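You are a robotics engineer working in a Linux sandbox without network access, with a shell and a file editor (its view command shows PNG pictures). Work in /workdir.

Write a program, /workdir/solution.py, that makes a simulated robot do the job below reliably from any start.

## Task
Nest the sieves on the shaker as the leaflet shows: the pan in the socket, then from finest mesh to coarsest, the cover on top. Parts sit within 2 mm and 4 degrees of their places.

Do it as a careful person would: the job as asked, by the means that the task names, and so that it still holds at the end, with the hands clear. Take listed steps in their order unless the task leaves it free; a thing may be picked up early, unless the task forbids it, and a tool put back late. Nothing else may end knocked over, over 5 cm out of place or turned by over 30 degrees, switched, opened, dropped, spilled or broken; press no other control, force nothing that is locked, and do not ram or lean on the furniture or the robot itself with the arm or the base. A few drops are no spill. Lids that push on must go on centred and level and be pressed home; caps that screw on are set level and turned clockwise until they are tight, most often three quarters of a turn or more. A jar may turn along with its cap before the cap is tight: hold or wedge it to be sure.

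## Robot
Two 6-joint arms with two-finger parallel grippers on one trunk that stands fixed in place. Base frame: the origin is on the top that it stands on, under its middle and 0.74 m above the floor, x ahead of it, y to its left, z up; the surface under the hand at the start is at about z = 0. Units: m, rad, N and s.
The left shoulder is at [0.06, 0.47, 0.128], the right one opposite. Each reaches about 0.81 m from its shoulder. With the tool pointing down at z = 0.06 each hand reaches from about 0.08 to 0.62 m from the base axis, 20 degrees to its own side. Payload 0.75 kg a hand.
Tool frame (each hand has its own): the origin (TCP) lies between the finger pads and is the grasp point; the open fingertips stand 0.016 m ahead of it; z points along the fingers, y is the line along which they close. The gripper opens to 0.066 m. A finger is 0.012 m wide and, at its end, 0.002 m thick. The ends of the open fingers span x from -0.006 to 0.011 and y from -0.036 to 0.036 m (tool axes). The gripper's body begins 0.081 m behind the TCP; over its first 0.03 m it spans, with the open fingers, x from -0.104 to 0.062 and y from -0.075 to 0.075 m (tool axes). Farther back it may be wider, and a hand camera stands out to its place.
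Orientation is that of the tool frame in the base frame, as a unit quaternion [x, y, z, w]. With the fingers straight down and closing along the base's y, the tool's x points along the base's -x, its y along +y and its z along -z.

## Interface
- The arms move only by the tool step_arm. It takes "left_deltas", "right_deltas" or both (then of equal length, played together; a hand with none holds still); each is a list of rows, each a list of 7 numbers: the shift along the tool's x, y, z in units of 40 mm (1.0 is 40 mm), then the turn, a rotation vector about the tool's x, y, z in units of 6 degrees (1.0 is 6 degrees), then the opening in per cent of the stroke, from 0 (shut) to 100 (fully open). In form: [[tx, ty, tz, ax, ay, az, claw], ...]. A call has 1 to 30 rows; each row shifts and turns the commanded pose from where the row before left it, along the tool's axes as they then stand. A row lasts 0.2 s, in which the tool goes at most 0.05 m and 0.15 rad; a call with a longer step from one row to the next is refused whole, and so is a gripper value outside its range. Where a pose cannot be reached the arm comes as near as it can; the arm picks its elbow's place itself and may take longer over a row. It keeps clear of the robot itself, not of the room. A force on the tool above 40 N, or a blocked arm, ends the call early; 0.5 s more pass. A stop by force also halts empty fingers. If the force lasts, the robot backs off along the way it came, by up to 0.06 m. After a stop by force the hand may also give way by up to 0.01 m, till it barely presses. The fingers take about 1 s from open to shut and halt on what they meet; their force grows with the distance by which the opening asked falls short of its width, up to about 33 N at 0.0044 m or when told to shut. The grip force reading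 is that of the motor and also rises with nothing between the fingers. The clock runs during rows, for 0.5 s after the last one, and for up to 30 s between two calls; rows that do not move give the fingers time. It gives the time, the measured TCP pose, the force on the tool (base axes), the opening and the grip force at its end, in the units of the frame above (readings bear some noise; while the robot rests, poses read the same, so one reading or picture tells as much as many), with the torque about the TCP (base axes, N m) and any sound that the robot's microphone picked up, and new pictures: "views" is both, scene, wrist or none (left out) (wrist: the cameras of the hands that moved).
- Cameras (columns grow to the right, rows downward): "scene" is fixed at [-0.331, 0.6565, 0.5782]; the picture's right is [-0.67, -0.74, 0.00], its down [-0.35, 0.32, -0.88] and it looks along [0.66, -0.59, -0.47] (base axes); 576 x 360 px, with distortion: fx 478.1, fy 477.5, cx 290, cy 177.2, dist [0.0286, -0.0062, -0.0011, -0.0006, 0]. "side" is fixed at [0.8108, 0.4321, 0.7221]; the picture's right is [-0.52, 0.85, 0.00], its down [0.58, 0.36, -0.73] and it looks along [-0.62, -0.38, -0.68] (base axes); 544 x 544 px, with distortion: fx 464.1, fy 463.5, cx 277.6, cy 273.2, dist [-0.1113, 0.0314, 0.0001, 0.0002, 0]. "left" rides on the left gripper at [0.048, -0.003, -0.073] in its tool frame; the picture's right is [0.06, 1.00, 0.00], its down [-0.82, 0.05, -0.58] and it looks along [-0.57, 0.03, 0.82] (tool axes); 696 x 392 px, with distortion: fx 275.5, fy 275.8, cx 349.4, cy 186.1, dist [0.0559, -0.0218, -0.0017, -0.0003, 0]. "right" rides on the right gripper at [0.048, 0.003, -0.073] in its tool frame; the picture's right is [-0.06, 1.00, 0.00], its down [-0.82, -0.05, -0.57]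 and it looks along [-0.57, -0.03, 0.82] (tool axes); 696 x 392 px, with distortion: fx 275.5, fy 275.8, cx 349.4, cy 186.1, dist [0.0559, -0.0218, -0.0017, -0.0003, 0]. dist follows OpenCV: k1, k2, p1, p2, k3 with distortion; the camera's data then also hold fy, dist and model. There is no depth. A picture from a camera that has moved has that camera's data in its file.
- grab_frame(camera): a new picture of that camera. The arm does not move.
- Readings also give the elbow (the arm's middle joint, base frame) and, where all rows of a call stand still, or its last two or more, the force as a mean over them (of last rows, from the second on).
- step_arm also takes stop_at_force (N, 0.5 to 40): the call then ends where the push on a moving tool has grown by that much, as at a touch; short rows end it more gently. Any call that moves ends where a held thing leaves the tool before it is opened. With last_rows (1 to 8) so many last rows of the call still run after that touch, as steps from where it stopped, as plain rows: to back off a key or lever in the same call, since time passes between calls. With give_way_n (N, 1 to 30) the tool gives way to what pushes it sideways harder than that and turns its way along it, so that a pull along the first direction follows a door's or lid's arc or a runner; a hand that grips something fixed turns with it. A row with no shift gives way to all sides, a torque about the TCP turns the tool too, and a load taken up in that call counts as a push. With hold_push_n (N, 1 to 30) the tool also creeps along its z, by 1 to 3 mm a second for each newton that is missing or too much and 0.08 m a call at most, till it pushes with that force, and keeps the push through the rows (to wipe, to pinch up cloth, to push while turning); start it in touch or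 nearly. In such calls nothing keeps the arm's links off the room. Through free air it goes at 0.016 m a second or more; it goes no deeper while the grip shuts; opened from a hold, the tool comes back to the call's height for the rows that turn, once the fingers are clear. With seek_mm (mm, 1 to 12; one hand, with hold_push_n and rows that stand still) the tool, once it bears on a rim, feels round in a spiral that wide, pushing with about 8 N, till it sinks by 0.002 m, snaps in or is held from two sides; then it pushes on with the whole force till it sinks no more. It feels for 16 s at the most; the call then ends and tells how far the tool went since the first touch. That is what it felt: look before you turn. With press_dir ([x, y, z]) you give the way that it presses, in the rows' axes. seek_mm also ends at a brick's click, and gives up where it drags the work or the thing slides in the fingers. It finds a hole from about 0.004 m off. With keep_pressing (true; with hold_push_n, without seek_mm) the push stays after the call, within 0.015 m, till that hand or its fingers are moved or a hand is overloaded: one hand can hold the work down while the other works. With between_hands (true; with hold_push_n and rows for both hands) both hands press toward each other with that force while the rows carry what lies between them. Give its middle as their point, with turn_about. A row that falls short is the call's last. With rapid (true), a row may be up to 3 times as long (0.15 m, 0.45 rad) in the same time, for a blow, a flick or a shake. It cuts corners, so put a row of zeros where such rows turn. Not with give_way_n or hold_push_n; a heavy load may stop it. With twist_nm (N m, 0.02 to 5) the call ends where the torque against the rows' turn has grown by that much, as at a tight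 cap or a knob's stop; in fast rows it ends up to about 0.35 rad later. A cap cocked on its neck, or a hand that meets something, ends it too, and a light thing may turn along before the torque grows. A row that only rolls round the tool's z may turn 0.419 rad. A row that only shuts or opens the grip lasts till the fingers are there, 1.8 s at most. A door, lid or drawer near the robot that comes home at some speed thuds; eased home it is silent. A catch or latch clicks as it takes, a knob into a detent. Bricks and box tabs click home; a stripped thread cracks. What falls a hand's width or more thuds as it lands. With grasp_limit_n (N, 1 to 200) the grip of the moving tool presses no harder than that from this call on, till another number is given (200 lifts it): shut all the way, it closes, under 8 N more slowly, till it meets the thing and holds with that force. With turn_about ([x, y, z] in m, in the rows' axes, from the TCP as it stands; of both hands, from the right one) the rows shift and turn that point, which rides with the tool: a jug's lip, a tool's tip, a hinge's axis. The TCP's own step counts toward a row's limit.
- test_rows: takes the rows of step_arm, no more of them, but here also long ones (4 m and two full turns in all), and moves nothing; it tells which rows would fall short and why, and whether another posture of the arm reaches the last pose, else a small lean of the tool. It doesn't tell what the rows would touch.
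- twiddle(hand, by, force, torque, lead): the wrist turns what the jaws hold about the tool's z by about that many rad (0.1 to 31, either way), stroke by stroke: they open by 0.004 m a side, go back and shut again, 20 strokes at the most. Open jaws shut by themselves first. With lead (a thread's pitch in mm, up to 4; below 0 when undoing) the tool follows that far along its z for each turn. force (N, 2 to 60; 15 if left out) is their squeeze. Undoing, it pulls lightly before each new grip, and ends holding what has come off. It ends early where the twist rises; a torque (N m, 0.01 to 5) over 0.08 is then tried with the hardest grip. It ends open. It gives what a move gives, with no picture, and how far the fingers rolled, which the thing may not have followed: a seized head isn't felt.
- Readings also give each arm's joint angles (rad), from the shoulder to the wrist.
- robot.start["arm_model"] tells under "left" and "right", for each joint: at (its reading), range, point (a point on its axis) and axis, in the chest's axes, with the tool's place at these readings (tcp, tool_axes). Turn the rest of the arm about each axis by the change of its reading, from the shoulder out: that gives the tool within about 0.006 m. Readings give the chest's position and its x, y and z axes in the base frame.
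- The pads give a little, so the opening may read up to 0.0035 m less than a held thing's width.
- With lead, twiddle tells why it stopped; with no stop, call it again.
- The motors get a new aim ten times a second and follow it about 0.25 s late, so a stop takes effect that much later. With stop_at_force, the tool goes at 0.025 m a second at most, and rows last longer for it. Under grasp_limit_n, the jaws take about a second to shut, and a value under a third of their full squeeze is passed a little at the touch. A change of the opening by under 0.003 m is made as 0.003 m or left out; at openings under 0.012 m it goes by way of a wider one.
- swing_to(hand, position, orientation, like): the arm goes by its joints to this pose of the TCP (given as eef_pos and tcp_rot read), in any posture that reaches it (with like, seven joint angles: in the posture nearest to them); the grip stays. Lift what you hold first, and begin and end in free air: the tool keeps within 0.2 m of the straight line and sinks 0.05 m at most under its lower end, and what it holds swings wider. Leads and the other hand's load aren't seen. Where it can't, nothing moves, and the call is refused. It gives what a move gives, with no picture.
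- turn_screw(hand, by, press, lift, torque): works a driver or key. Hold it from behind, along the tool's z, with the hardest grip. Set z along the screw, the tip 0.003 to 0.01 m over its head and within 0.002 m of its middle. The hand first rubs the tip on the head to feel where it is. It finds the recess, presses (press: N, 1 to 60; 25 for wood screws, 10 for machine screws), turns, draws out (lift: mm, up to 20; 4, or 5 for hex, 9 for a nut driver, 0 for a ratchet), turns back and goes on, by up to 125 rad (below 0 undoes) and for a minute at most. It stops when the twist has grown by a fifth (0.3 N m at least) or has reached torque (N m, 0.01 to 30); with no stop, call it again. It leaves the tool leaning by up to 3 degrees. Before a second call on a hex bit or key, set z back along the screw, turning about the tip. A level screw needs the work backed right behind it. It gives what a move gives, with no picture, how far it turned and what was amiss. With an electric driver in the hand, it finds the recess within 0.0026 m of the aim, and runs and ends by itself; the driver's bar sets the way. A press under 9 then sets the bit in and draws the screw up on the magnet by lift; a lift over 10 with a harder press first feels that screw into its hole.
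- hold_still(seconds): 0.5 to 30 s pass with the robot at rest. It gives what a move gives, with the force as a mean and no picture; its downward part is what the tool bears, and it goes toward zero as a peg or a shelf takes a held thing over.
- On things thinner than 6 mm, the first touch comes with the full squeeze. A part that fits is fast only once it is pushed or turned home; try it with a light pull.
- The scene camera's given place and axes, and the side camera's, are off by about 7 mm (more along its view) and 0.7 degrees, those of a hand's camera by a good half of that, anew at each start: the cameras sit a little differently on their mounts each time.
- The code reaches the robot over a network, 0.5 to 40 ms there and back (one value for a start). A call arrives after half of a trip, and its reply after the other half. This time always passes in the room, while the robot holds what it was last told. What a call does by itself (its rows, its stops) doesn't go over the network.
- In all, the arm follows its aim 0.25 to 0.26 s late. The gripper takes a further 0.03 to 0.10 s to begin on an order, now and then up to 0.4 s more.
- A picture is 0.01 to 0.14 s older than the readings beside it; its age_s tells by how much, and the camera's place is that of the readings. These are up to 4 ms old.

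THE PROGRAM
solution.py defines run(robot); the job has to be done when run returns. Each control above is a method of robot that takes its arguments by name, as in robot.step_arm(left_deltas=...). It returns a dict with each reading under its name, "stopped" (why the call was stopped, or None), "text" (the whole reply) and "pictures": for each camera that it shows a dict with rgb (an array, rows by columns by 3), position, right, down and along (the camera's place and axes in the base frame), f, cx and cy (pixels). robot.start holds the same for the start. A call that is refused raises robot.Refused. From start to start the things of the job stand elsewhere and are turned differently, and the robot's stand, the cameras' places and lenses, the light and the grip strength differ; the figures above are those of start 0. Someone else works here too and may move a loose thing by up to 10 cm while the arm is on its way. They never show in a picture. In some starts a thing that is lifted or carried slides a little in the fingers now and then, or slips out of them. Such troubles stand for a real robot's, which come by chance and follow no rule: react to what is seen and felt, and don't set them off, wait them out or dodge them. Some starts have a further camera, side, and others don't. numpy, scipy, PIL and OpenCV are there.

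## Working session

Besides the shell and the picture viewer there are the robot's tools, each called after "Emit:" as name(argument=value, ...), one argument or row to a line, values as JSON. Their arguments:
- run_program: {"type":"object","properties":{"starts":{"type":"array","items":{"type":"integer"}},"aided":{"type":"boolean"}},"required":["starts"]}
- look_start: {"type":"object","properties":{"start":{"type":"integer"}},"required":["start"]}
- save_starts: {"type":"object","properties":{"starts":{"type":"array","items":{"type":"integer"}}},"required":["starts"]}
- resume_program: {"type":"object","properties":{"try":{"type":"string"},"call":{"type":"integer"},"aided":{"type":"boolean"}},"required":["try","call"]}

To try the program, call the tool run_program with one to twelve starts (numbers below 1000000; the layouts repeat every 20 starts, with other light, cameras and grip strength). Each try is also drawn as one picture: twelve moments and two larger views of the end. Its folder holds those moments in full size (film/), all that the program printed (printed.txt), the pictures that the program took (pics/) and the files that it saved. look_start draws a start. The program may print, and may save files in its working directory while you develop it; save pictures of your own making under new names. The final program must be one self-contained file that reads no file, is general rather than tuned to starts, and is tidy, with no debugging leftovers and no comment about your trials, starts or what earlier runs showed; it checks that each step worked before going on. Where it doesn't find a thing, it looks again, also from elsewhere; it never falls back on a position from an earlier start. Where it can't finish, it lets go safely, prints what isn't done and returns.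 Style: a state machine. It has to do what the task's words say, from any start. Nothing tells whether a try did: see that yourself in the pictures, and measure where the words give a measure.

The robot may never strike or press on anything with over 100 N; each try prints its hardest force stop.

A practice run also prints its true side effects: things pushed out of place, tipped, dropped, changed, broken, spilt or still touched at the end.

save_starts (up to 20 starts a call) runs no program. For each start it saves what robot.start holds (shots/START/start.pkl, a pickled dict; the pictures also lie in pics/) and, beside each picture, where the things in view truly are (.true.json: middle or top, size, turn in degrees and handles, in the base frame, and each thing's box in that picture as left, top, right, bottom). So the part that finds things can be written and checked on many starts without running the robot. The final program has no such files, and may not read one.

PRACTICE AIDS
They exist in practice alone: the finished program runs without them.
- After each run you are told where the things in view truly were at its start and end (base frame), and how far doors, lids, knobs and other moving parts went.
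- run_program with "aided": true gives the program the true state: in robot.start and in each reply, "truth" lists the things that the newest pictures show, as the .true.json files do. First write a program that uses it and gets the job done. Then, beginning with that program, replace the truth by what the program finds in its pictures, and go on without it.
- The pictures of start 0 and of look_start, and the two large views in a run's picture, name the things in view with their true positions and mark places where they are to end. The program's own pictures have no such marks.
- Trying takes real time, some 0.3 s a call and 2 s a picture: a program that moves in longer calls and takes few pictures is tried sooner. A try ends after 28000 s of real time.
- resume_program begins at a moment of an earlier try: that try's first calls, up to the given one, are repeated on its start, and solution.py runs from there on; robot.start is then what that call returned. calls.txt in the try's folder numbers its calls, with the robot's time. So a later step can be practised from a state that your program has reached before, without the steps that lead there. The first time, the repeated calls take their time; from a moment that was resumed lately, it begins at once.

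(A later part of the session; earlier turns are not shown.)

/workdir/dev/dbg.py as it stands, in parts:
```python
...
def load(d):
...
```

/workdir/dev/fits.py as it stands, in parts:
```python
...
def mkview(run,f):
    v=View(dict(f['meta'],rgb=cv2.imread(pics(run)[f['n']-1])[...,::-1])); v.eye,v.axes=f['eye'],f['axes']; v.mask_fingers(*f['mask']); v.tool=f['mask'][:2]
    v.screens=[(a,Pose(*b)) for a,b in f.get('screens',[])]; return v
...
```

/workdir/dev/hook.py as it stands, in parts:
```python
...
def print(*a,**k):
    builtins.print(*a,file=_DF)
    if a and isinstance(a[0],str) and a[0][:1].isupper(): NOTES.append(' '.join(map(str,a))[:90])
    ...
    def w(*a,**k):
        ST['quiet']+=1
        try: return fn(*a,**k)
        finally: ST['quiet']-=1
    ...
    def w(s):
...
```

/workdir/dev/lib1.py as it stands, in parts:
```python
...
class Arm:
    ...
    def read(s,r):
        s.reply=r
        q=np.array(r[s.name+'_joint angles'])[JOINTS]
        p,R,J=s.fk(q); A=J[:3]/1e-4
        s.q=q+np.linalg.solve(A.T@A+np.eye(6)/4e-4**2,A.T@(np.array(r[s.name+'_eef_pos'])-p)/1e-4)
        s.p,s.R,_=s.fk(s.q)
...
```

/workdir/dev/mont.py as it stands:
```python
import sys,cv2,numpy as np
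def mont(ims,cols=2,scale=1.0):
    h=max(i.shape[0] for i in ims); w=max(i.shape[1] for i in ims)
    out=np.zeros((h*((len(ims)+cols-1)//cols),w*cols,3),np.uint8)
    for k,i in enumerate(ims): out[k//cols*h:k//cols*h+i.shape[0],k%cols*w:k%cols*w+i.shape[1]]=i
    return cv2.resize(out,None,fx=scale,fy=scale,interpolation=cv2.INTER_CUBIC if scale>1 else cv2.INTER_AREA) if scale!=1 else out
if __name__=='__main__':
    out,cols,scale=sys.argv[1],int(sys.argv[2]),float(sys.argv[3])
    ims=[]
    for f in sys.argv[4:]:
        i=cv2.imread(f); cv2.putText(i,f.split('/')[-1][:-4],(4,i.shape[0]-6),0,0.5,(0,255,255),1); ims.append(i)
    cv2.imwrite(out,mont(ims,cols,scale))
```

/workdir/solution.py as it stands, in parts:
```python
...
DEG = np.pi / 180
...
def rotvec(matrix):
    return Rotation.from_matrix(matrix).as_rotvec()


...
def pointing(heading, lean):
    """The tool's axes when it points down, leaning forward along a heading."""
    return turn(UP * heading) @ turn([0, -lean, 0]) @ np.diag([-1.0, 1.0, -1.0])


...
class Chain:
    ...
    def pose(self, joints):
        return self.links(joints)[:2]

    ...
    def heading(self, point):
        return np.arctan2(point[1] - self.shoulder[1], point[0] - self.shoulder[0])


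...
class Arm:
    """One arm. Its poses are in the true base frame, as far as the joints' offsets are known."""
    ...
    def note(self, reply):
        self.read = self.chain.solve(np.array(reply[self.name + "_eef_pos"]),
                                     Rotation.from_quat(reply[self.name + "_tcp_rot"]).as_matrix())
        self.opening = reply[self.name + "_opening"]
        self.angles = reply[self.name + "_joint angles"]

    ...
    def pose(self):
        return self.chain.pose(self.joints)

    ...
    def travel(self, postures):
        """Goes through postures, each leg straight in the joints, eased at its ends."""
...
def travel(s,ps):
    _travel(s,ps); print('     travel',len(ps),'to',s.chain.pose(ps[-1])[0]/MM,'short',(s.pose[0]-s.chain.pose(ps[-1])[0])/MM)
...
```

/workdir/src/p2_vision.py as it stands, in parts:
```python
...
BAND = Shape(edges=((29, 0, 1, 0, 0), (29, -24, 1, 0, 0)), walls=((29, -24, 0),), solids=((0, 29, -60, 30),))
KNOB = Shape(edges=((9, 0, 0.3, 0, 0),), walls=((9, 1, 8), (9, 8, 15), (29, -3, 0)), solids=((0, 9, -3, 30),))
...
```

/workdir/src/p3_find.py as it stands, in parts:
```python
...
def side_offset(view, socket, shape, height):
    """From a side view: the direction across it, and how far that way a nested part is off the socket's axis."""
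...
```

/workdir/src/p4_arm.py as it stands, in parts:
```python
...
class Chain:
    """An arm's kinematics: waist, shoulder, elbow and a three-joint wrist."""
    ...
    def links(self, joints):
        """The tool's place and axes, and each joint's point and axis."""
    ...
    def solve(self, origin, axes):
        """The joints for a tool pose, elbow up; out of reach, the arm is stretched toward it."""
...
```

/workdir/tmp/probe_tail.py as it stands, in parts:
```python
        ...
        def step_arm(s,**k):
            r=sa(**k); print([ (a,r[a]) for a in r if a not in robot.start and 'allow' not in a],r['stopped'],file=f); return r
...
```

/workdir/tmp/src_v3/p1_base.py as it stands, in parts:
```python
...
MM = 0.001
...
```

```bash
cd /workdir && awk '/^> carry cover/{c++} c==1' runs/015_start39/debug.txt | cut -c1-150 | head -40; echo ------; awk '/^> carry cover/{c++} c==1' runs/015_start31/debug.txt | cut -c1-150 | head -48
```

```text
> carry cover right try 1
     travel 3 to [ 290.5 -133.   324.9] short [ 0.7  1.7 -5.1]
   fit#77 pic89 COVER m0.81 s0.65 d [ 0.   0.  -0.1] tilt [0.3 0.5] tool [ 9.3  0.  19. ]
   fit#78 pic89 SIEVE m0.84 s0.58 d [-3.3 -0.9  0.2] tilt [-0.2  0.1] tool [22.1 71.7 44.9]
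> align cover right try 1
     nudge [-0.  71.6  0. ] [ 0.6 -0.3 10.1] got [-6.  71.5  0.6] lag [ -4.   9. -21.   7.   4.  -9.] 
     nudge [ 5.9 -0.9  0. ]  got [ 3.2 -0.1  3.7] lag [ -6.  22. -27.   6.   6.  -8.] 
     nudge [ 2.7 -0.9 -6. ]  got [ 4.4 -1.4  0.3] lag [ -6.  20.  -6.  10.   0. -10.] 
     nudge [-1.7  0.6 -6. ]  got [  0.5  -0.3 -10. ] lag [-3. 10. -6.  8.  1. -8.] 
     nudge [-2.2  0.9 -2.6]  got [-0.4  0.1 -5.4] lag [-1.  2. -5.  8.  3. -5.] 
     nudge [-1.8  0.8  0. ]  got [-0.9  0.5 -4.1] lag [ 0. -5. -9.  6.  4. -2.] 
   fit#79 pic90 COVER m0.83 s0.65 d [ 0. -0.  0.] tilt [-0.1  0. ] tool [ 9.3  0.  18.9]
   fit#80 pic90 SIEVE m0.55 s0.13 d [ 0.1 -0.6 -0. ] tilt [ 0. -0.] tool [16.8 -0.  31.2]
   truth cover ([231, -90, 289], 0) on ([231, -91, 256], 0)
> lower cover right try 1
     nudge [-1.4 -0.7 -1.3]  got [-0.7  0.3 -2.9] lag [ -3.  -8. -10.   8.   5.  -7.] err [0.7 1.  8.4]
     nudge [-0.8 -1.   0. ]  got [-0.1  0.1  0.1] lag [ -7. -10.  -7.  10.   4. -10.] err [0.6 1.  8.5]
     nudge [-0.6 -1.   0. ]  got [-1.5 -0.8 -0.4] lag [ -8.  -7. -12.  11.   6. -13.] err [-0.9  0.2  8.1]
     nudge [ 0.9 -0.2  0. ]  got [ 0.1 -0.6 -0.1] lag [ -6.  -4. -16.  10.   7. -11.] err [-0.9 -0.4  8. ]
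     nudge [1.1 0.6 0. ]  got [-0.   0.1 -0. ] lag [ -5.  -0. -20.   9.   7. -10.] err [-0.9 -0.3  8. ]
     nudge [1.1 0.4 0. ]  got [0. 0. 0.] lag [ -3.   4. -24.   9.   8.  -8.] err [-0.9 -0.3  8. ]
     nudge [1.1 0.4 0. ]  got [ 0.3 -0.2  1.1] lag [ -1.   6. -22.   8.   4.  -6.] err [-0.6 -0.5  9.1]
     nudge [ 0.6  0.5 -3. ]  got [1.  1.2 0.7] lag [ -2.   8. -14.   6.   3.  -6.] err [0.5 0.7 9.9]
     nudge [-0.4 -0.7 -3. ]  got [ 0.9 -0.1 -1.1] lag [-5.  4. -5. 10.  0. -9.] err [1.5 0.6 8.8]
     nudge [-1.3 -0.6 -3. ]  got [-0.3 -0.  -6.3] lag [ -7.  -2.  -7.  11.   1. -13.] err [1.1 0.5 2.4]
     nudge [-1.1 -0.6  0. ]  got [-0.4 -0.3 -2.3] lag [ -7.  -5. -11.   9.   4. -12.] err [0.6 0.3 0.1]
     nudge [-0.6 -0.2  0. ]  got [-0.1 -0.4  0. ] lag [ -7.  -7.  -9.   9.   4. -12.] err [ 0.5 -0.1  0.1]
     nudge [-1.   0.3  0. ]  got [0. 0. 0.] lag [ -6. -10.  -5.   8.   4. -11.] err [ 0.5 -0.1  0.1]
     nudge [-1.2  0.3  0. ]  got [-1.4  0.2  0.7] lag [ -6. -10.  -3.   8.   2. -11.] err [-0.9  0.1  0.8]
     nudge [ 0.9 -0.1  0. ]  got [-0.2  0.  -0.1] lag [ -6.  -6.  -8.   8.   2. -11.] err [-1.1  0.1  0.7]
     nudge [ 1.2 -0.1  0. ]  got [0.3 0.  0.2] lag [ -7.  -2. -12.  10.   4. -12.] err [-0.8  0.2  0.9]
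     nudge [ 1.2 -0.2  0. ]  got [0. 0. 0.] lag [ -8.   2. -16.  10.   4. -13.] err [-0.8  0.2  0.9]
     nudge [ 1.2 -0.2  0. ]  got [ 0.  -0.1  0. ] lag [ -7.   6. -21.   8.   6. -12.] err [-0.7  0.1  1. ]
     nudge [ 1.2 -0.1  0. ]  got [ 0.2 -0.7  0.8] lag [ -5.   9. -22.   7.   4. -10.] err [-0.5 -0.6  1.8]
     nudge [0.6 0.6 0. ]  got [0.7 0.2 1.9] lag [ -4.  11. -19.   7.   4.  -8.] err [ 0.3 -0.4  3.7]
     nudge [-0.1  0.4 -1.4]  got [0.  0.  0.1] lag [ -3.  10. -13.   6.  -1.  -6.] err [ 0.3 -0.4  3.8]
   fit#81 pic91 COVER m0.83 s0.65 d [-0. -0.  0.] tilt [-0.4 -0.4] tool [ 9.3  0.  18.9]
   truth cover ([232, -92, 281], 1) on ([231, -92, 256], 0)
   final err [0.4 0.1 3.7]
> retry cover right try 1
------
> carry cover right try 1
     travel 3 to [385.3 -86.  324.7] short [-4.3 -2.3  7.5]
   fit#104 pic114 COVER m0.71 s0.73 d [ 0.2  0.2 -0.2] tilt [-0.2 -0.7] tool [12.2 -0.5 19.8]
   fit#105 pic114 SIEVE m0.71 s0.57 d [ 4.4 -0.8  0. ] tilt [-0.2 -0.3] tool [25.2 63.2 60.9]
> align cover right try 1
     nudge [13.3 63.9  0. ] [-0.7  0.1  7.1] got [14.2 63.9 -6.6] lag [ -3.  10. -13.   2.   3.  -3.] 
     nudge [-0.8  0.3 -6. ]  got [ 1.5  0.7 -5.2] lag [-4. -2.  7.  0. -7. -2.] 
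     nudge [-2.3 -0.4 -5.5]  got [  0.6   0.6 -11.2] lag [ -5. -16.  10.  -2.  -7.  -3.] 
     nudge [-2.9 -0.9  0. ]  got [-1.5 -0.6 -7.2] lag [ -6. -25.   4.  -0.  -5.  -8.] 
     nudge [-1.4 -0.3  0. ]  got [-0.7 -0.9 -1. ] lag [ -4. -29.   7.  -4.  -8.  -4.] 
   fit#106 pic115 COVER m0.78 s0.74 d [-0.  0. -0.] tilt [1.5 1.8] tool [12.2 -0.4 19.8]
   fit#107 pic115 SIEVE m0.00 s0.08 d [0. 0. 0.] tilt [0. 0.] tool [16.9 -0.4 27.7]
   truth cover ([344, -40, 283], 3) on ([344, -40, 256], 0)
> lower cover right try 1
     nudge [-0.1 -0.3 -2.7]  got [-0.4 -0.3 -2.3] lag [ -5. -28.   6.  -4.  -8.  -4.] err [-0.3  0.   3.9]
     nudge [ 0.3 -0.  -1.5]  got [0.6 0.  0.1] lag [ -6. -28.  10.  -0.  -8.  -8.] err [0.4 0.1 4. ]
     nudge [-0.3 -0.1 -1.5]  got [-0. -0. -2.] lag [ -5. -29.  11.  -4.  -8.  -6.] err [0.4 0.1 2. ]
     nudge [-0.3 -0.1 -1.2]  got [-0.7  0.2 -0.1] lag [ -6. -26.   9.  -1.  -6.  -8.] err [-0.2  0.2  1.9]
     nudge [ 0.4 -0.2  0. ]  got [0. 0. 0.] lag [ -7. -24.   7.  -1.  -6.  -9.] err [-0.2  0.2  1.9]
     nudge [ 0.8 -0.5  0. ]  got [0. 0. 0.] lag [ -8. -21.   2.  -0.  -4. -10.] err [-0.2  0.2  1.9]
     nudge [ 1.  -0.6  0. ]  got [-0.  -0.5 -0. ] lag [ -7. -16.  -5.  -3.  -1.  -6.] err [-0.3 -0.3  1.9]
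     nudge [0.4 0.3 0. ]  got [0. 0. 0.] lag [ -6. -15.  -7.  -4.  -0.  -5.] err [-0.3 -0.3  1.9]
     nudge [0.9 0.6 0. ]  got [0. 0. 0.] lag [ -5. -11. -12.  -5.   1.  -3.] err [-0.3 -0.3  1.9]
     nudge [1.  0.6 0. ]  got [ 0.1 -0.   0.9] lag [ -4.  -7. -15.  -4.   1.  -2.] err [-0.1 -0.3  2.8]
     nudge [ 0.9  0.8 -1.2]  got [0.3 0.2 1.3] lag [-3. -6. -9. -3. -4. -3.] err [ 0.3 -0.1  4.1]
     nudge [ 0.   0.  -1.6]  got [ 0.1 -0.   0.3] lag [ -3.  -8.   0.  -3. -11.  -3.] err [ 0.4 -0.1  4.4]
     nudge [ 0.   0.  -1.8]  got [0.6 0.  0.2] lag [ -3.  -8.   5.  -4. -11.  -2.] err [ 1.1 -0.1  4.6]
     nudge [-0.7  0.1 -1.9]  got [ 0.7  0.  -2.3] lag [ -2. -13.  10.  -6. -10.  -1.] err [ 1.9 -0.   2.3]
   fit#108 pic116 COVER m0.78 s0.73 d [-0. -0.  0.] tilt [0.9 0.9] tool [12.2 -0.4 19.8]
   truth cover ([345, -39, 279], 2) on ([345, -39, 256], 1)
   final err [0.9 1.4 2. ]
> release cover right try 1
     nudge [ 0.   0.  26.5]  got [-3.8  0.2 30.9] lag [ -3.  11. -14.  -4.   6.  -3.] 
     nudge [-14.    0.1  25.7]  got [-9.1  0.3 16.4] lag [ -5. -15.  -2.  -4.  -4.  -4.] 
   fit#109 pic117 COVER m0.72 s0.84 d [-0.3  0.2  0.3] tilt [-0.  -0.1] tool [28.9  0.1 67.1]
   truth cover ([344, -40, 278], 0) on ([343, -40, 256], 0)
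> gauge cover right try 1
     travel 2 to [ 245.1 -129.3  231.5] short [-1.6  1.6 -3. ]
   side pic118 right off -2.75 m0.69
     travel 1 to [ 250. -380.  250.] short [ 2.5  2.4 -1.3]
     travel 1 to [245.   54.5 231.6] short [-1.2  2.9 -7.6]
   side pic119 left off 2.14 m0.71
   gauge cover [ 3.5 -0.5] true [ 4. -1.]
> choose cover left try 1
     travel 1 to [250.  379.9 250. ] short [ 2.  -4.1 -1.7]
     travel 1 to [311.4 -89.  371.7] short [-3.6 -2.1  2.3]
   scan pic 120 {} True
   fit#110 pic120 COVER m0.72 s1.00 d [-0.  -0.2  0.6] tilt [-0.4 -0.2] tool [-24.8   1.4 117.7]
```

```bash
cd /workdir && cat dev/jm.py | head -40; cat > dev/jm2.py <<'EOF'
import sys
exec(open('/workdir/dev/dbg.py').read())
rows=[]
for run in sys.argv[1:]:
    L=pickle.load(open(run+'/log.pkl','rb')); ch={h:Chain(L['start'],h) for h in('left','right')}
    for m in L['moves']:
        if m['state'] in('reach','align','lower','grip','release','set_down') and m['n']<9:
            c=ch[m['arm']]; o,R,P,A=c.links(m['read']); r=lambda p,k:np.hypot(*(p-c.shoulder)[:2])*np.sign((p-c.shoulder)[:2]@(o-c.shoulder)[:2])-(np.hypot(*(P[k]-c.shoulder)[:2])*np.sign((P[k]-c.shoulder)[:2]@(o-c.shoulder)[:2]) if k>1 else 0)
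            rows.append(dict(run=run,arm=m['arm'],lag=m['aim']-m['read'],lag0=m['a0']-m['r0'],d=m['read']-m['r0'],da=m['aim']-m['a0'],held=m['held'],q=m['read'],re=r(P[2],1),rw=r(P[4],1),rt=r(o,1),state=m['state']))
pickle.dump(rows,open('/workdir/tmp/jm.pkl','wb'))
G=lambda k:np.array([x[k] for x in rows]); lag,d,re_,rw,rt=G('lag')*1e3,G('d')*1e3,G('re'),G('rw'),G('rt')
runs=G('run'); arm=G('arm')
X=np.c_[np.ones(len(d)),re_,rw-re_,rt-rw]
print(len(d))
for j in (0,1,2,3,4,5):
    for sg in(1,-1):
        k=(sg*d[:,j]>1.5)&(G('state')!='lower'); w=np.linalg.lstsq(X[k],lag[k,j],rcond=None)[0]; res=lag[k,j]-X[k]@w
        grp=np.char.add(runs[k],arm[k]); means={g:res[grp==g].mean() for g in set(grp)}; r2=res-np.array([means[g] for g in grp])
        print('joint',j,sg,k.sum(),'mean %.1f'%lag[k,j].mean(),'w',w.round(1),'res %.1f'%res.std(),'between runs %.1f within %.1f'%(np.std(list(means.values())),r2.std()))
EOF
python3 dev/jm2.py runs/015_* runs/014_start{1,24,27,28,32}
```

```text
exec(open('/workdir/dev/dbg.py').read())
np.set_printoptions(precision=1,suppress=True,linewidth=200,formatter={'float':lambda x:'%6.1f'%x})
M=[]
for r in sorted(glob.glob('runs/014*')):
    L=pickle.load(open(r+'/log.pkl','rb')); chs={h:Chain(L['start'],h) for h in('left','right')}
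    ms=L['moves']
    for i,m in enumerate(ms):
        if m['state'] in('align','lower','reach') and m['n']<=2 and i and not(m['state']=='lower' and ms[i-2]['state']=='lower' and ms[i-3]['state']=='lower'):
            o,A,p,_=chs[m['arm']].links(m['read']); sh=chs[m['arm']].shoulder
            M.append((r[-2:]+m['arm'][0],m['aim']-m['a0'],m['read']-m['r0'],m['a0']-m['r0'],m['aim']-m['read'],ms[i-1]['read']-ms[i-1]['r0'],norm((p[4]-sh)[:2]),norm((p[4]-p[2])[:2]),m['held']))
da,dq,l0,l1,dp=[np.array([m[k] for m in M])*1000 for k in range(1,6)]; R=np.array([m[6] for m in M]); held=np.array([m[8] for m in M]); print(len(M))
for j in range(6):
    for s in(1,-1):
        u=s*dq[:,j]>1.5; again=u&(s*dp[:,j]>1.5)&(s*da[:,j]>0); stuck=(abs(dq[:,j])<0.4)&(s*dp[:,j]>1.5)&(s*da[:,j]>0.5)
        print('j',j,s,'n',u.sum(),'edge by reach',np.array([np.median(l1[u&(R>a)&(R<a+0.1),j]) if (u&(R>a)&(R<a+0.1)).sum()>3 else np.nan for a in(0.15,0.25,0.35,0.45)]),'sd %.1f'%l1[u,j].std(),'repeat sd %.1f mean %.1f'%((l1-l0)[again,j].std(),(l1-l0)[again,j].mean()),'stuck',stuck.sum(),'p50/90 of ignored',np.percentile(abs(da[stuck,j]),[50,90]) if stuck.sum() else '')
# do wrong-way moves happen?
for j in range(6): print(j,'wrong way',((da[:,j]*dq[:,j]<0)&(abs(dq[:,j])>1.5)).mean().round(3),'over',((abs(dq[:,j])>abs(da[:,j])+2.5)).mean().round(3))
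6319
joint 0 1 885 mean 1.9 w [  7.1   3.1 -19.4  -5.3] res 4.9 between runs 2.4 within 4.3
joint 0 -1 788 mean -2.0 w [-4.3 -6.1  7.  12.4] res 4.8 between runs 2.0 within 4.3
joint 1 1 2184 mean 10.6 w [ 13.1 -34.5 -18.   59.3] res 7.9 between runs 4.8 within 6.3
joint 1 -1 827 mean -20.9 w [-19.6 -69.5  19.9   2.3] res 12.0 between runs 5.8 within 10.5
joint 2 1 2710 mean 7.4 w [  9.6  30.6 -16.6  -5.7] res 7.2 between runs 4.4 within 5.5
joint 2 -1 1047 mean -7.3 w [  3.2  48.3 -52.4 -16.1] res 10.3 between runs 6.4 within 7.9
joint 3 1 1592 mean 0.0 w [-13.9  18.3  46.1  12.6] res 10.9 between runs 6.3 within 8.8
joint 3 -1 1287 mean -1.7 w [-19.2  29.8  50.7  21.2] res 10.8 between runs 5.6 within 8.8
joint 4 1 923 mean 1.2 w [ -4.8 -24.9  32.8  -3.3] res 7.2 between runs 4.6 within 5.5
joint 4 -1 3208 mean -7.4 w [ -7.6 -18.7   3.7  10.6] res 6.6 between runs 3.7 within 5.4
joint 5 1 1466 mean 1.7 w [  9.8 -16.6 -17.5 -25.2] res 10.4 between runs 4.5 within 9.2
joint 5 -1 1770 mean -1.6 w [  1.5 -10.3  -5.5 -11.9] res 11.6 between runs 6.4 within 9.6
```

```bash
cd /workdir && awk '/^> reach green/{c++} c>=1' runs/015_start23/debug.txt | grep -v nudge | cut -c1-170 | head -36; echo -----; awk '/^> reach pan/{c++} c>=1' runs/015_start13/debug.txt | grep -v nudge| cut -c1-150 | head -24; echo ----;  awk '/^> grip orange/{c++} c>=1' runs/015_start22/debug.txt | grep -v nudge| cut -c1-150 | head -12;  awk '/^> grip red/{c++} c>=1' runs/015_start25/debug.txt | grep -v nudge| cut -c1-150 | head -9
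```

```text
> reach green left try 1
     travel 1 to [160.1 264.   82.5] short [ 0.2 -1.7  1.4]
   fit#29 pic36 SIEVE m0.85 s0.87 d [ 0.6  0.1 -0.2] tilt [-16.2  -0.5] tool [18.8 -1.  47. ]
   fit#30 pic37 SIEVE m0.84 s0.90 d [-0.2 -0.1  0.2] tilt [-16.2  -0.4] tool [15.4 -0.3 19.9]
> grip green left try 1
   fit#31 pic38 SIEVE m0.76 s0.70 d [-0.2 -0.2  0.1] tilt [-16.1  -1.2] tool [-2.2  0.2  0.6]
   opening 0.0558
> carry green left try 1
A move ended early: stopped in row 6 (left hand): the held thing left the tool; the commanded pose is now the measured one
> recover green left try 1
> lost green left try 2
The green part has left the fingers.
> withdraw green left try 2
> search green left try 2
     travel 1 to [185.7 240.4 244.2] short [-0.6  0.8 -3.2]
   scan pic 39 {'green': 0.91, 'orange': 0.81, 'red': 0.87, 'cover': 0.9} True
> choose green left try 3
     travel 1 to [196.4 234.7 155.5] short [-1.3  0.4  1.1]
   scan pic 40 {'green': 0.9, 'red': 0.85, 'cover': 0.86} True
   grasp cost 0.9 lean 40 swerve 24 offsets [-1.4 -0.5  0.2  2.5  1.6 -4.7]
> reach green left try 4
     travel 1 to [181.5 243.1  86.9] short [ 0.5  1.5 -4. ]
   fit#32 pic41 SIEVE m0.91 s0.91 d [-0.5 -0.7  0.3] tilt [-0.2 -0.1] tool [12.3 -2.9 44. ]
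   fit#33 pic42 SIEVE m0.89 s0.90 d [-0.7 -0.2 -0.1] tilt [-0.1 -0.1] tool [15.6  0.3 19.7]
> grip green left try 4
   fit#34 pic43 SIEVE m0.43 s0.73 d [-0.4 -2.1 -0.4] tilt [11.5  0.3] tool [-2.6 -1.8  2.3]
   fit#35 pic43 SIEVE m0.82 s0.84 d [ -1.6   1.4 -13.5] tilt [ 0.1 -0.3] tool [ 8.3  0.1 10.2]
   opening 0.0567
> carry green left try 4
A move ended early: stopped in row 16 (left hand): the held thing left the tool; the commanded pose is now the measured one
> recover green left try 4
> lost green left try 5
The green part has left the fingers.
> withdraw green left try 5
> search green left try 5
     travel 1 to [221.4 135.2 244.2] short [-0.6  0.4 -4.1]
-----
> reach pan right try 1
     travel 1 to [ 166.8 -335.9   89.8] short [ 1.4  0.6 -0. ]
   fit#2 pic8 PAN m0.54 s0.96 d [0.  0.3 0.2] tilt [-17.8   1.2] tool [11.8  0.  52.7]
   fit#3 pic9 PAN m0.46 s0.97 d [-0.3  0.1  0.2] tilt [-17.7   1.1] tool [10.7  0.6 22.3]
> grip pan right try 1
   fit#4 pic10 PAN m0.12 s0.78 d [-2.5 -0.6  1.8] tilt [-11.8   6.6] tool [-1.4  1.7  0.9]
   fit#5 pic10 PAN m0.13 s0.78 d [-5.6 -0.5  1.2] tilt [-15.4   5.5] tool [-4.3  2.1  1.9]
   fit#6 pic10 PAN m0.16 s0.81 d [ 5.9  4.5 -3.6] tilt [-35.5 -17.4] tool [ 5.5 -4.6  6.6]
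   fit#7 pic10 PAN m0.13 s0.86 d [ 0.9 -1.2 -2.9] tilt [ 9.7 -7.3] tool [4.  1.9 4.7]
   fit#8 pic10 PAN m0.14 s0.74 d [ 0.5  3.5 -1.2] tilt [-50.1   4.5] tool [-0.6 -2.7  5.9]
   fit#9 pic10 PAN m0.17 s0.85 d [-0.2 -0.  -3.1] tilt [12.  -8.9] tool [4.  0.9 5.2]
   opening 0.0561
> lost pan right try 1
> set_down pan right try 1
A move ended early: stopped in row 1 (right hand): the held thing left the tool; the commanded pose is now the measured one
> recover pan right try 1
> lost pan right try 2
The pan part has left the fingers.
> withdraw pan right try 2
> search pan right try 2
     travel 1 to [ 160.  -357.3  245.3] short [-0.9 -1.3 -3.5]
   scan pic 11 {'yellow': 0.65, 'pan': 0.72} True
> choose pan right try 3
     travel 1 to [ 169.3 -336.8  151.9] short [0.2 1.1 1.1]
----
> grip orange left try 1
   fit#62 pic66 SIEVE m0.77 s0.73 d [ 0.5 -0.7 -0.5] tilt [18.8 -0.9] tool [-2.9 -0.1  1.2]
   opening 0.0568
> carry orange left try 1
     travel 1 to [346.5 -34.3 250.5] short [  2.1   0.7 -22.8]
   fit#63 pic67 SIEVE m0.79 s0.73 d [-0.1  0.1  0.1] tilt [ 0.7 -1.6] tool [-2.9 -0.1  1.1]
   fit#64 pic67 SIEVE m0.75 s0.56 d [-0.7 -0.6  0.4] tilt [ 0.1 -0. ] tool [ 31.8 -71.   50.8]
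> set_down orange left try 2
     travel 1 to [439.7  84.7  79.2] short [-1.  -2.3  7.7]
   fit#65 pic68 SIEVE m0.88 s0.91 d [-1.   0.5  0.1] tilt [17.6 -0.2] tool [16.5  2.3 62.5]
> inspect orange left try 2
     travel 1 to [274.9 -34.1 293.4] short [-0.1  2.3 -0.1]
> grip red left try 1
   fit#68 pic79 SIEVE m0.65 s0.73 d [0.1 0.7 0.1] tilt [ 1.6 -0.5] tool [-3.   0.6  0.3]
   opening 0.057
> carry red left try 1
     travel 1 to [402.1 -42.5 275.2] short [-1.7  1.7 -1.5]
   fit#69 pic80 SIEVE m0.68 s0.73 d [ 0.  -0.1 -0.1] tilt [ 0.3 -0.2] tool [-3.   0.5  0.5]
   fit#70 pic80 SIEVE m0.66 s0.41 d [-0.7  0.3 -0.4] tilt [0.2 0.3] tool [ 31.1 -70.   40.9]
> set_down red left try 2
     travel 1 to [371.4 264.5  82. ] short [-1.4 -4.5 -5.6]
```

```bash
cd /workdir && grep -n "fit#.*PAN" runs/015_start13/debug.txt | sed -n '9,18p' | cut -c1-130; python3 dev/fits.py 2 0 runs/015_start13 3 4 12 runs/015_start23 35
```

```text
66:   fit#10 pic13 PAN m0.59 s0.96 d [-0.2  0.7  0.3] tilt [-14.    0.8] tool [12.4 -1.8 54.3]
74:   fit#11 pic14 PAN m0.45 s0.97 d [-0.2 -0.   0.2] tilt [-14.    0.8] tool [11.2 -1.  22.1]
82:   fit#12 pic15 PAN m0.46 s0.75 d [-0.2  0.5  0.1] tilt [-13.2   1.5] tool [ 0.3 -0.3  2.2]
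83:   fit#13 pic15 PAN m0.46 s0.75 d [-0.2  0.5  0.1] tilt [-13.2   1.5] tool [ 0.3 -0.3  2.2]
84:   fit#14 pic15 PAN m0.46 s0.75 d [1.1 0.3 0.9] tilt [-13.2   1.5] tool [ 0.3 -0.3  2.2]
85:   fit#15 pic15 PAN m0.46 s0.75 d [-1.7  0.7 -0.1] tilt [-13.2   1.5] tool [ 0.3 -0.3  2.2]
86:   fit#16 pic15 PAN m0.08 s0.72 d [-0.9 -1.  -1.9] tilt [-42.2   6.4] tool [-1.5  1.3  6.6]
87:   fit#17 pic15 PAN m0.12 s0.88 d [ 6.7 -0.8 -7. ] tilt [19.2  0.5] tool [11.7  0.1  7. ]
103:   fit#18 pic16 PAN m0.58 s0.97 d [ 0.3  1.3 -0.1] tilt [-14.1   0.9] tool [ 9.9 -4.  56.6]
106:   fit#19 pic17 PAN m0.25 s1.00 d [-1.2 -4.1 -1.1] tilt [ 2.2 -0.1] tool [-9.1  3.7 82.9]
```

View /workdir/tmp/a.png

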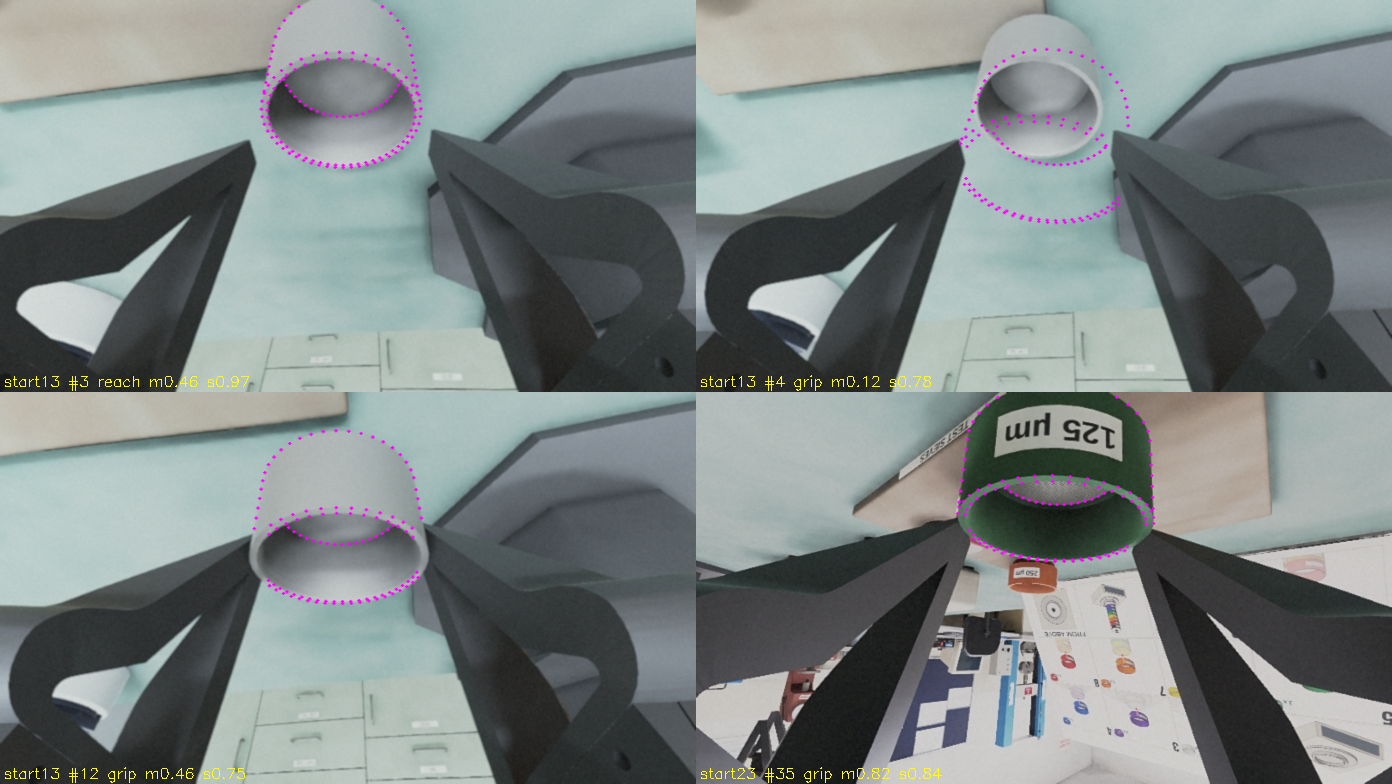

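```bash
cd /workdir && cat > dev/rings.py <<'EOF'
import sys
runs=sys.argv[1:]; __name__='x'
exec(open('/workdir/dev/fits.py').read())
H=np.r_[19+24*np.arange(8),190]*MM
for run in runs:
    L=pickle.load(open(run+'/log.pkl','rb')); S=L.get('side',[]); print(run)
    for a,b in zip(S[::2],S[1::2]):
        vs=[mkview(run,f) for f in(a,b)]; out=[]
        for i in range(1,a['level']+1):
            r=[side_offset(v,a['socket'],BAND if i<8 else KNOB,H[i]) for v in vs]
            out.append('%4.1f,%4.1f'%tuple(np.linalg.solve([x[0][:2] for x in r],[x[1] for x in r])/MM))
        if a['level']>=3: print('  ',' | '.join(out))
EOF
python3 dev/rings.py runs/015_start{37,31,39,20,25}
```

```text
runs/015_start37
    0.4, 0.2 | -0.2,-0.6 | -0.3,-1.0
    0.4, 0.3 |  0.2,-0.1 |  0.3, 0.1 |  0.5, 0.0
    0.4, 0.3 |  0.2, 0.0 |  0.4, 0.7 |  0.5, 1.1 |  0.7, 1.6
    0.5, 0.5 |  0.8, 0.6 |  1.1, 1.0 |  1.3, 1.1 |  1.7, 1.4
    0.5, 0.5 |  0.8, 0.7 |  1.0, 1.0 |  1.1, 0.9 |  1.4, 1.0
    0.7, 0.5 |  1.0, 0.9 |  1.3, 1.0 |  1.3, 1.2 |  1.5, 1.5
    0.7, 0.6 |  1.2, 0.8 |  1.8, 0.7 |  1.9, 0.6 |  1.8, 1.4
    0.7, 0.8 |  1.5, 1.0 |  2.0, 1.1 |  2.3, 0.9 |  2.7, 1.2
    0.6, 0.6 |  1.5, 1.2 |  1.9, 0.9 |  2.2, 0.6 |  2.3, 0.5 |  1.7, 0.1
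    0.9, 0.7 |  1.3, 0.8 |  1.9, 0.9 |  2.0, 0.7 |  1.9, 0.2 |  1.2,-0.2 |  0.9,-0.6
runs/015_start31
    0.2, 0.3 |  0.5, 0.1 |  0.5,-0.1
    0.1, 0.2 |  0.6, 0.0 |  0.6,-0.1 |  0.2,-0.3
   -0.6,-0.1 | -0.7,-0.3 | -0.8,-0.6 | -0.6,-0.9 | -0.5,-0.8
   -0.5,-0.1 | -0.5,-0.3 | -0.6,-0.6 | -0.4,-0.9 | -0.1,-0.6 |  0.5,-0.0
   -0.4,-0.0 | -0.3,-0.3 | -0.4,-0.6 | -0.2,-0.8 |  0.1,-0.4 |  0.8, 0.3 |  1.4, 1.5
   -0.2,-0.1 | -0.3,-0.3 | -0.5,-0.5 | -0.4,-0.7 | -0.0,-0.5 | -0.0,-0.4 | -0.2, 0.5
   -0.4,-0.1 |  0.3,-0.5 |  0.6,-0.7 |  1.0,-1.1 |  1.5,-1.1 |  2.3,-0.7 |  3.3,-0.4 |  3.6,-0.5
   -0.2,-0.2 |  0.3,-0.6 |  0.7,-0.9 |  1.2,-1.3 |  1.7,-1.2 |  2.3,-0.9 |  3.1,-1.4 |  3.6,-1.8
   -0.3,-0.2 |  0.3,-0.5 |  0.8,-0.7 |  1.3,-1.2 |  2.0,-1.1 |  2.8,-1.2 |  3.5,-2.0 |  4.0,-1.7
   -0.3,-0.1 |  0.4,-0.5 |  0.8,-0.6 |  1.2,-1.0 |  1.5,-1.3 |  2.0,-2.1 |  0.6,-1.1 |  2.6,-3.9
   -0.4,-0.2 |  0.4,-0.6 |  0.8,-0.8 |  1.2,-1.4 |  1.3,-2.1 |  1.2,-3.0 | -0.9,-1.2 |  1.7,-4.1
   -0.3, 0.0 |  0.3,-0.6 |  0.7,-0.9 |  1.0,-1.4 |  1.0,-1.9 |  0.8,-3.2 |  1.1,-3.8 |  0.9,-4.6
runs/015_start39
   -0.4,-0.1 | -0.4,-0.3 | -0.2,-0.6
   -0.3,-0.1 | -0.2,-0.2 |  0.2,-0.1 |  0.4, 0.6
   -0.3,-0.1 | -0.2,-0.1 |  0.2,-0.1 | -0.1, 0.4 | -0.6, 0.2
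   -0.4,-0.1 | -0.3,-0.2 |  0.1,-0.1 | -0.1, 0.3 | -0.6, 0.1 | -0.2, 0.4
   -0.4, 0.0 | -0.2, 0.0 | -0.0, 0.0 | -0.4, 0.5 | -0.7, 0.4 | -0.3, 0.4 | -0.4, 0.5
   -0.7,-0.6 | -1.3,-1.0 | -1.6,-1.1 | -2.5,-1.1 | -3.0,-1.4 | -2.8,-1.5 | -2.5,-2.0 | -2.3,-1.6
   -0.9,-0.8 | -1.5,-1.1 | -1.7,-1.1 | -2.5,-1.2 | -3.1,-1.5 | -3.3,-2.1 | -3.4,-3.0 | -3.0,-2.9
   -0.8,-0.8 | -1.4,-1.1 | -1.7,-1.2 | -2.2,-1.2 | -3.0,-1.9 | -3.2,-2.5 | -3.1,-3.1 | -2.8,-3.3
   -0.8,-0.8 | -1.3,-1.0 | -1.7,-1.1 | -2.5,-1.4 | -3.1,-1.7 | -3.5,-2.5 | -3.6,-3.0 | -3.7,-2.2
   -0.9,-0.9 | -1.4,-1.1 | -1.8,-1.3 | -2.6,-1.3 | -3.3,-1.9 | -3.5,-2.4 | -3.2,-1.9 | -2.9,-1.7
runs/015_start20
    0.3, 0.3 |  0.7, 0.1 |  0.3, 0.3
    0.6, 0.1 |  0.5,-0.1 | -0.2,-0.2 |  0.2,-0.5
    0.5, 0.2 |  0.5,-0.1 | -0.4,-0.1 | -0.4, 0.2 | -0.3, 0.6
    0.6, 0.2 |  0.3,-0.0 | -0.4,-0.0 | -0.5, 0.4 | -0.3, 0.4 |  0.5, 0.5
    0.4, 0.2 |  0.4,-0.2 | -0.4, 0.1 | -0.4, 0.3 | -0.1, 0.3 |  0.2, 0.0 | -0.6,-0.5
    0.5, 0.2 |  0.3, 0.2 | -0.3, 0.4 | -0.1, 0.8 | -0.2, 1.5 |  0.2, 1.7 |  0.6, 2.7 |  1.0, 3.0
    0.5, 0.3 |  0.7, 0.1 | -0.1, 0.2 | -0.1, 0.7 | -0.2, 1.3 |  0.7, 1.6 |  1.2, 1.9 |  1.2, 1.4
runs/015_start25
    0.6,-0.7 |  0.6,-1.3 |  0.7,-2.3
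    0.1,-1.2 |  0.5,-1.0 |  0.4,-0.9
    0.2,-1.0 |  0.5,-0.9 |  0.5,-0.6 |  0.6,-0.5
    0.3,-0.8 |  0.8,-0.3 |  0.9, 0.3 |  0.8, 0.8 |  0.5, 1.0
    0.2,-0.8 |  0.6,-0.4 |  0.8, 0.1 |  0.6, 0.5 |  0.3, 0.3 |  0.4, 0.1
    0.1,-0.9 |  0.7,-0.3 |  0.7, 0.2 |  0.5, 0.5 |  0.2, 0.3 |  0.1,-0.2 |  0.2, 0.2
    0.1,-0.9 |  0.6,-0.3 |  0.8, 0.1 |  0.5, 0.5 |  0.2, 0.3 |  0.8, 0.2 |  1.1, 0.4 |  0.9, 0.3
```

```bash
cd /workdir && python3 -c "
import pickle
s=pickle.load(open('shots/0/start.pkl','rb'))
for k in s:
    if k.startswith('right'): print(k,s[k])
print(s['pictures']['right']['position'],s['pictures']['right']['along'])
" && cat > dev/probe.py <<'EOF'
import glob,re
s=''.join(open(f).read() for f in sorted(glob.glob('/workdir/src/p[1-5]*.py')))
s+='''
import pickle
def run(robot):
    arm=Arm(robot,'right'); ch=arm.chain; out=[]
    p=np.array([0.34,-0.16,0.30]); q0=ch.solve(p,pointing(ch.heading(p),30*DEG)); arm.travel([q0])
    for how in('step','swing'):
        for j in(1,2,4,0):
            q=q0.copy()
            for d in [5]*7+[-5]*14+[5]*7 if j in(1,2) else [3]*4+[-3]*8+[3]*4:
                q[j]+=d*1e-3; o,R=ch.pose(q)
                if how=='step':
                    a,Ra=arm.aim; row=[*(Ra.T@(o-a)/0.04).tolist(),*(rotvec(Ra.T@R)/(6*DEG)).tolist(),100.]
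                    r=robot.step_arm(right_deltas=[row])
                else:
                    r=robot.swing_to(hand='right',position=o.tolist(),orientation=Rotation.from_matrix(R).as_quat().tolist(),like=[q[0],q[1],0,*q[2:]])
                arm.aim=o,R; arm.note(r); out.append((how,j,q-q0,arm.read-q0,np.array(r['right_joint angles'])[[0,1,3,4,5,6]]-q0,r['time_s']))
    pickle.dump(out,open('probe.pkl','wb'))
'''
open('/workdir/solution.py','w').write(s)
EOF
python3 dev/probe.py
```

```text
right_eef_pos [0.345, -0.0803, 0.2392]
right_tcp_rot [0.0, 1.0, -0.006, -0.004]
right_wrist_force [0.3, 0.6, -0.1]
right_torque [0.01, 0.02, 0.0]
right_opening 0.066
right_gripper_force 0.0
right_joint angles [0.939, 0.497, 0.0, 0.819, 0.0, 1.84, 0.939]
right_elbow [0.1751, -0.312, 0.3629]
[ 0.2966 -0.0758  0.3116] [ 0.5679 -0.0461 -0.8217]
```

Emit:
run_program(
  starts=[13],
  aided=true,
)

```text
start 13: the program ran to its end; ended at 133 s after 177 calls; force stops 0; side effects: none; picture: runs/016_start13/film.png
truly, at the start (base frame, m): sieve shaker middle [0.279, -0.044, 0.042], turned 89.0 degrees; receiver pan middle [0.182, -0.335, 0.023], turned -56.0 degrees; purple test sieve middle [0.391, 0.153, 0.021], turned -17.0 degrees; blue test sieve middle [0.386, -0.248, 0.024], turned -130.0 degrees; green test sieve middle [0.232, 0.309, 0.026], turned -87.0 degrees; yellow test sieve middle [0.29, -0.211, 0.026], turned -14.0 degrees; orange test sieve middle [0.351, 0.323, 0.026], turned 162.0 degrees; red test sieve middle [0.27, 0.221, 0.026], turned -169.0 degrees; black test sieve middle [0.365, -0.352, 0.022], turned -105.0 degrees; sieve cover middle [0.3, 0.136, 0.024], turned 0.0 degrees; wide sieve board middle [0.279, 0.223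, 0.005], turned -87.0 degrees; sieve nest leaflet middle [0.561, 0.246, 0.133], turned -89.0 degrees; short sieve board middle [0.288, -0.256, 0.005], turned -95.0 degrees
truly, at the end (base frame, m): sieve shaker middle [0.279, -0.044, 0.042], turned 89.0 degrees; receiver pan middle [0.182, -0.335, 0.023], turned -56.0 degrees; purple test sieve middle [0.391, 0.153, 0.021], turned -17.0 degrees; blue test sieve middle [0.386, -0.248, 0.024], turned -130.0 degrees; green test sieve middle [0.232, 0.309, 0.026], turned -87.0 degrees; yellow test sieve middle [0.29, -0.211, 0.026], turned -14.0 degrees; orange test sieve middle [0.351, 0.323, 0.026], turned 162.0 degrees; red test sieve middle [0.27, 0.221, 0.026], turned -169.0 degrees; black test sieve middle [0.365, -0.352, 0.022], turned -105.0 degrees; sieve cover middle [0.3, 0.136, 0.024], turned 0.0 degrees; wide sieve board middle [0.279, 0.223, 0.005], turned -87.0 degrees; sieve nest leaflet middle [0.561, 0.246, 0.133], turned -89.0 degrees; short sieve board middle [0.288, -0.256, 0.005], turned -95.0 degrees
```

```bash
cd /workdir && python3 - <<'EOF'
import pickle,numpy as np
o=pickle.load(open('runs/016_start13/probe.pkl','rb'))
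for how in('step','swing'):
    for j in(1,2,4,0):
        r=[x for x in o if x[0]==how and x[1]==j]
        f=lambda v:' '.join('%3.0f'%(1000*x) for x in v)
        print(how,j,'dt %.1f'%np.diff([x[5] for x in r]).mean()); print('   cmd ',f(x[2][j] for x in r))
        for k in ((1,2,4) if j else (0,3,5)): print('   q%d  '%k,f(x[4][k] for x in r))
print(np.std([x[3]-x[4] for x in o],0)*1000,np.mean([x[3]-x[4] for x in o],0)*1000)
EOF
```

```text
step 1 dt 0.7
   cmd    5  10  15  20  25  30  35  30  25  20  15  10   5   0  -5 -10 -15 -20 -25 -30 -35 -30 -25 -20 -15 -10  -5   0
   q1     9   9   9   9   9   9  16  16  16  16  16  16  16  16  15   6  -5 -10 -10 -12 -20 -22 -22 -22 -22 -22 -22 -20
   q2     6   6   6   6   6   6   6   6   4   4   4   4   4   4   4   4   4   6   6   6   6   6   6   6   6   6   6   6
   q4    -2  -2  -2  -2   1   1   1   1   3   3   5   3  -2   0   1   1  -4  -4  -2   0  -2  -6  -6  -6  -2  -2  -2  -2
step 2 dt 0.7
   cmd    5  10  15  20  25  30  35  30  25  20  15  10   5   0  -5 -10 -15 -20 -25 -30 -35 -30 -25 -20 -15 -10  -5   0
   q1   -19 -15 -15 -15 -15 -15 -15 -15 -15 -15 -15 -15 -15 -15 -15 -15 -15 -15 -15 -15 -15 -15 -15 -15 -15 -15 -15 -15
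   q2     8  11  16  22  25  35  37  37  37  30  28  22  20  11  11   4  -1  -8 -10 -17 -20 -20 -20 -20 -17  -8   1   2
   q4    -4  -2   0  -2  -4  -6  -4  -2   0   0  -2   0   0   0  -2  -2  -2  -2  -2  -2  -2  -2  -4  -2   0  -4  -7  -2
step 4 dt 0.7
   cmd    3   6   9  12   9   6   3   0  -3  -6  -9 -12  -9  -6  -3   0
   q1   -15 -15 -15 -15 -15 -15 -15 -15 -15 -15 -15 -15 -15 -15 -15 -15
   q2     2   4   9   9   9   9   9   9   9   6   6   6   6   6   6   6
   q4    -2  -2   1   5   8   8   8  -2  -2  -2 -11 -13 -13  -9  -9  -6
step 0 dt 0.7
   cmd    3   6   9  12   9   6   3   0  -3  -6  -9 -12  -9  -6  -3   0
   q0     2   2   4  10  10   7   2   2  -2  -7  -7 -10 -10 -10  -9  -7
   q3    -2  -0  -0  -2  -2  -2  -0  -2  -2  -0  -2  -2  -2  -2  -2  -0
   q5     3  -4  -4   1   1  -1  -4   1  -1  -4  -1  -1  -1  -1  -2  -2
swing 1 dt 0.7
   cmd    5  10  15  20  25  30  35  30  25  20  15  10   5   0  -5 -10 -15 -20 -25 -30 -35 -30 -25 -20 -15 -10  -5   0
   q1     1   9  15  18  25  27  34  34  34  34  34  34  34  34  25  22  18  13   8   2  -1  -3  -3  -3  -3  -3  -3  -1
   q2     8   8   8   8   8   8   8   8   8   8   8   8   8   8   8   8   8   8   8   8   8   8   8   9   9   9   9   9
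   q4    -4  -2   1   0   1  -2  -2   3   3   3   3   3   3   1  -2  -2   0   1   1   3   5   0  -2   0   0   0   1   1
swing 2 dt 0.7
   cmd    5  10  15  20  25  30  35  30  25  20  15  10   5   0  -5 -10 -15 -20 -25 -30 -35 -30 -25 -20 -15 -10  -5   0
   q1    -1  -1   1   1   1   1   1   1   1   1   2   2   2   2   2   2   2   2   2   2   2   2   2   4   4   4   4   4
   q2    11  11  16  20  25  32  35  35  35  35  27  25  18  13   9   6   1  -5 -15 -15 -22 -24 -22 -19 -12 -10  -1   4
   q4    -2  -2   1   1   1   1   1   1   1   1   3   1   1   3   1   0   1   1   7   3   3   1   1   3   0   1   1   1
swing 4 dt 0.7
   cmd    3   6   9  12   9   6   3   0  -3  -6  -9 -12  -9  -6  -3   0
   q1     4   4   4   4   4   4   4   4   4   4   4   4   4   4   4   4
   q2     4   4   4   4   4   4   4   4   4   4   4   4   4   6   8   8
   q4     3   3   8   8   8   8   8   3   3   0   0  -6  -7  -9  -9   1
swing 0 dt 0.7
   cmd    3   6   9  12   9   6   3   0  -3  -6  -9 -12  -9  -6  -3   0
   q0     2   4   7  10  10   9   5   5   0  -3  -5  -7  -7  -7  -5  -2
   q3    -3  -2  -2  -2  -2  -2  -2  -2  -2  -2  -2  -3  -3  -3  -2  -2
   q5     3   1   1   3   3   1  -1   1   1  -1   1   3   3   3   1   1
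[0.73311017 0.72066778 1.03897624 1.29818714 1.31521583 1.51862921] [-0.73697606  0.55003958 -1.18386941  1.02791613  0.58738945 -1.59984752]
```

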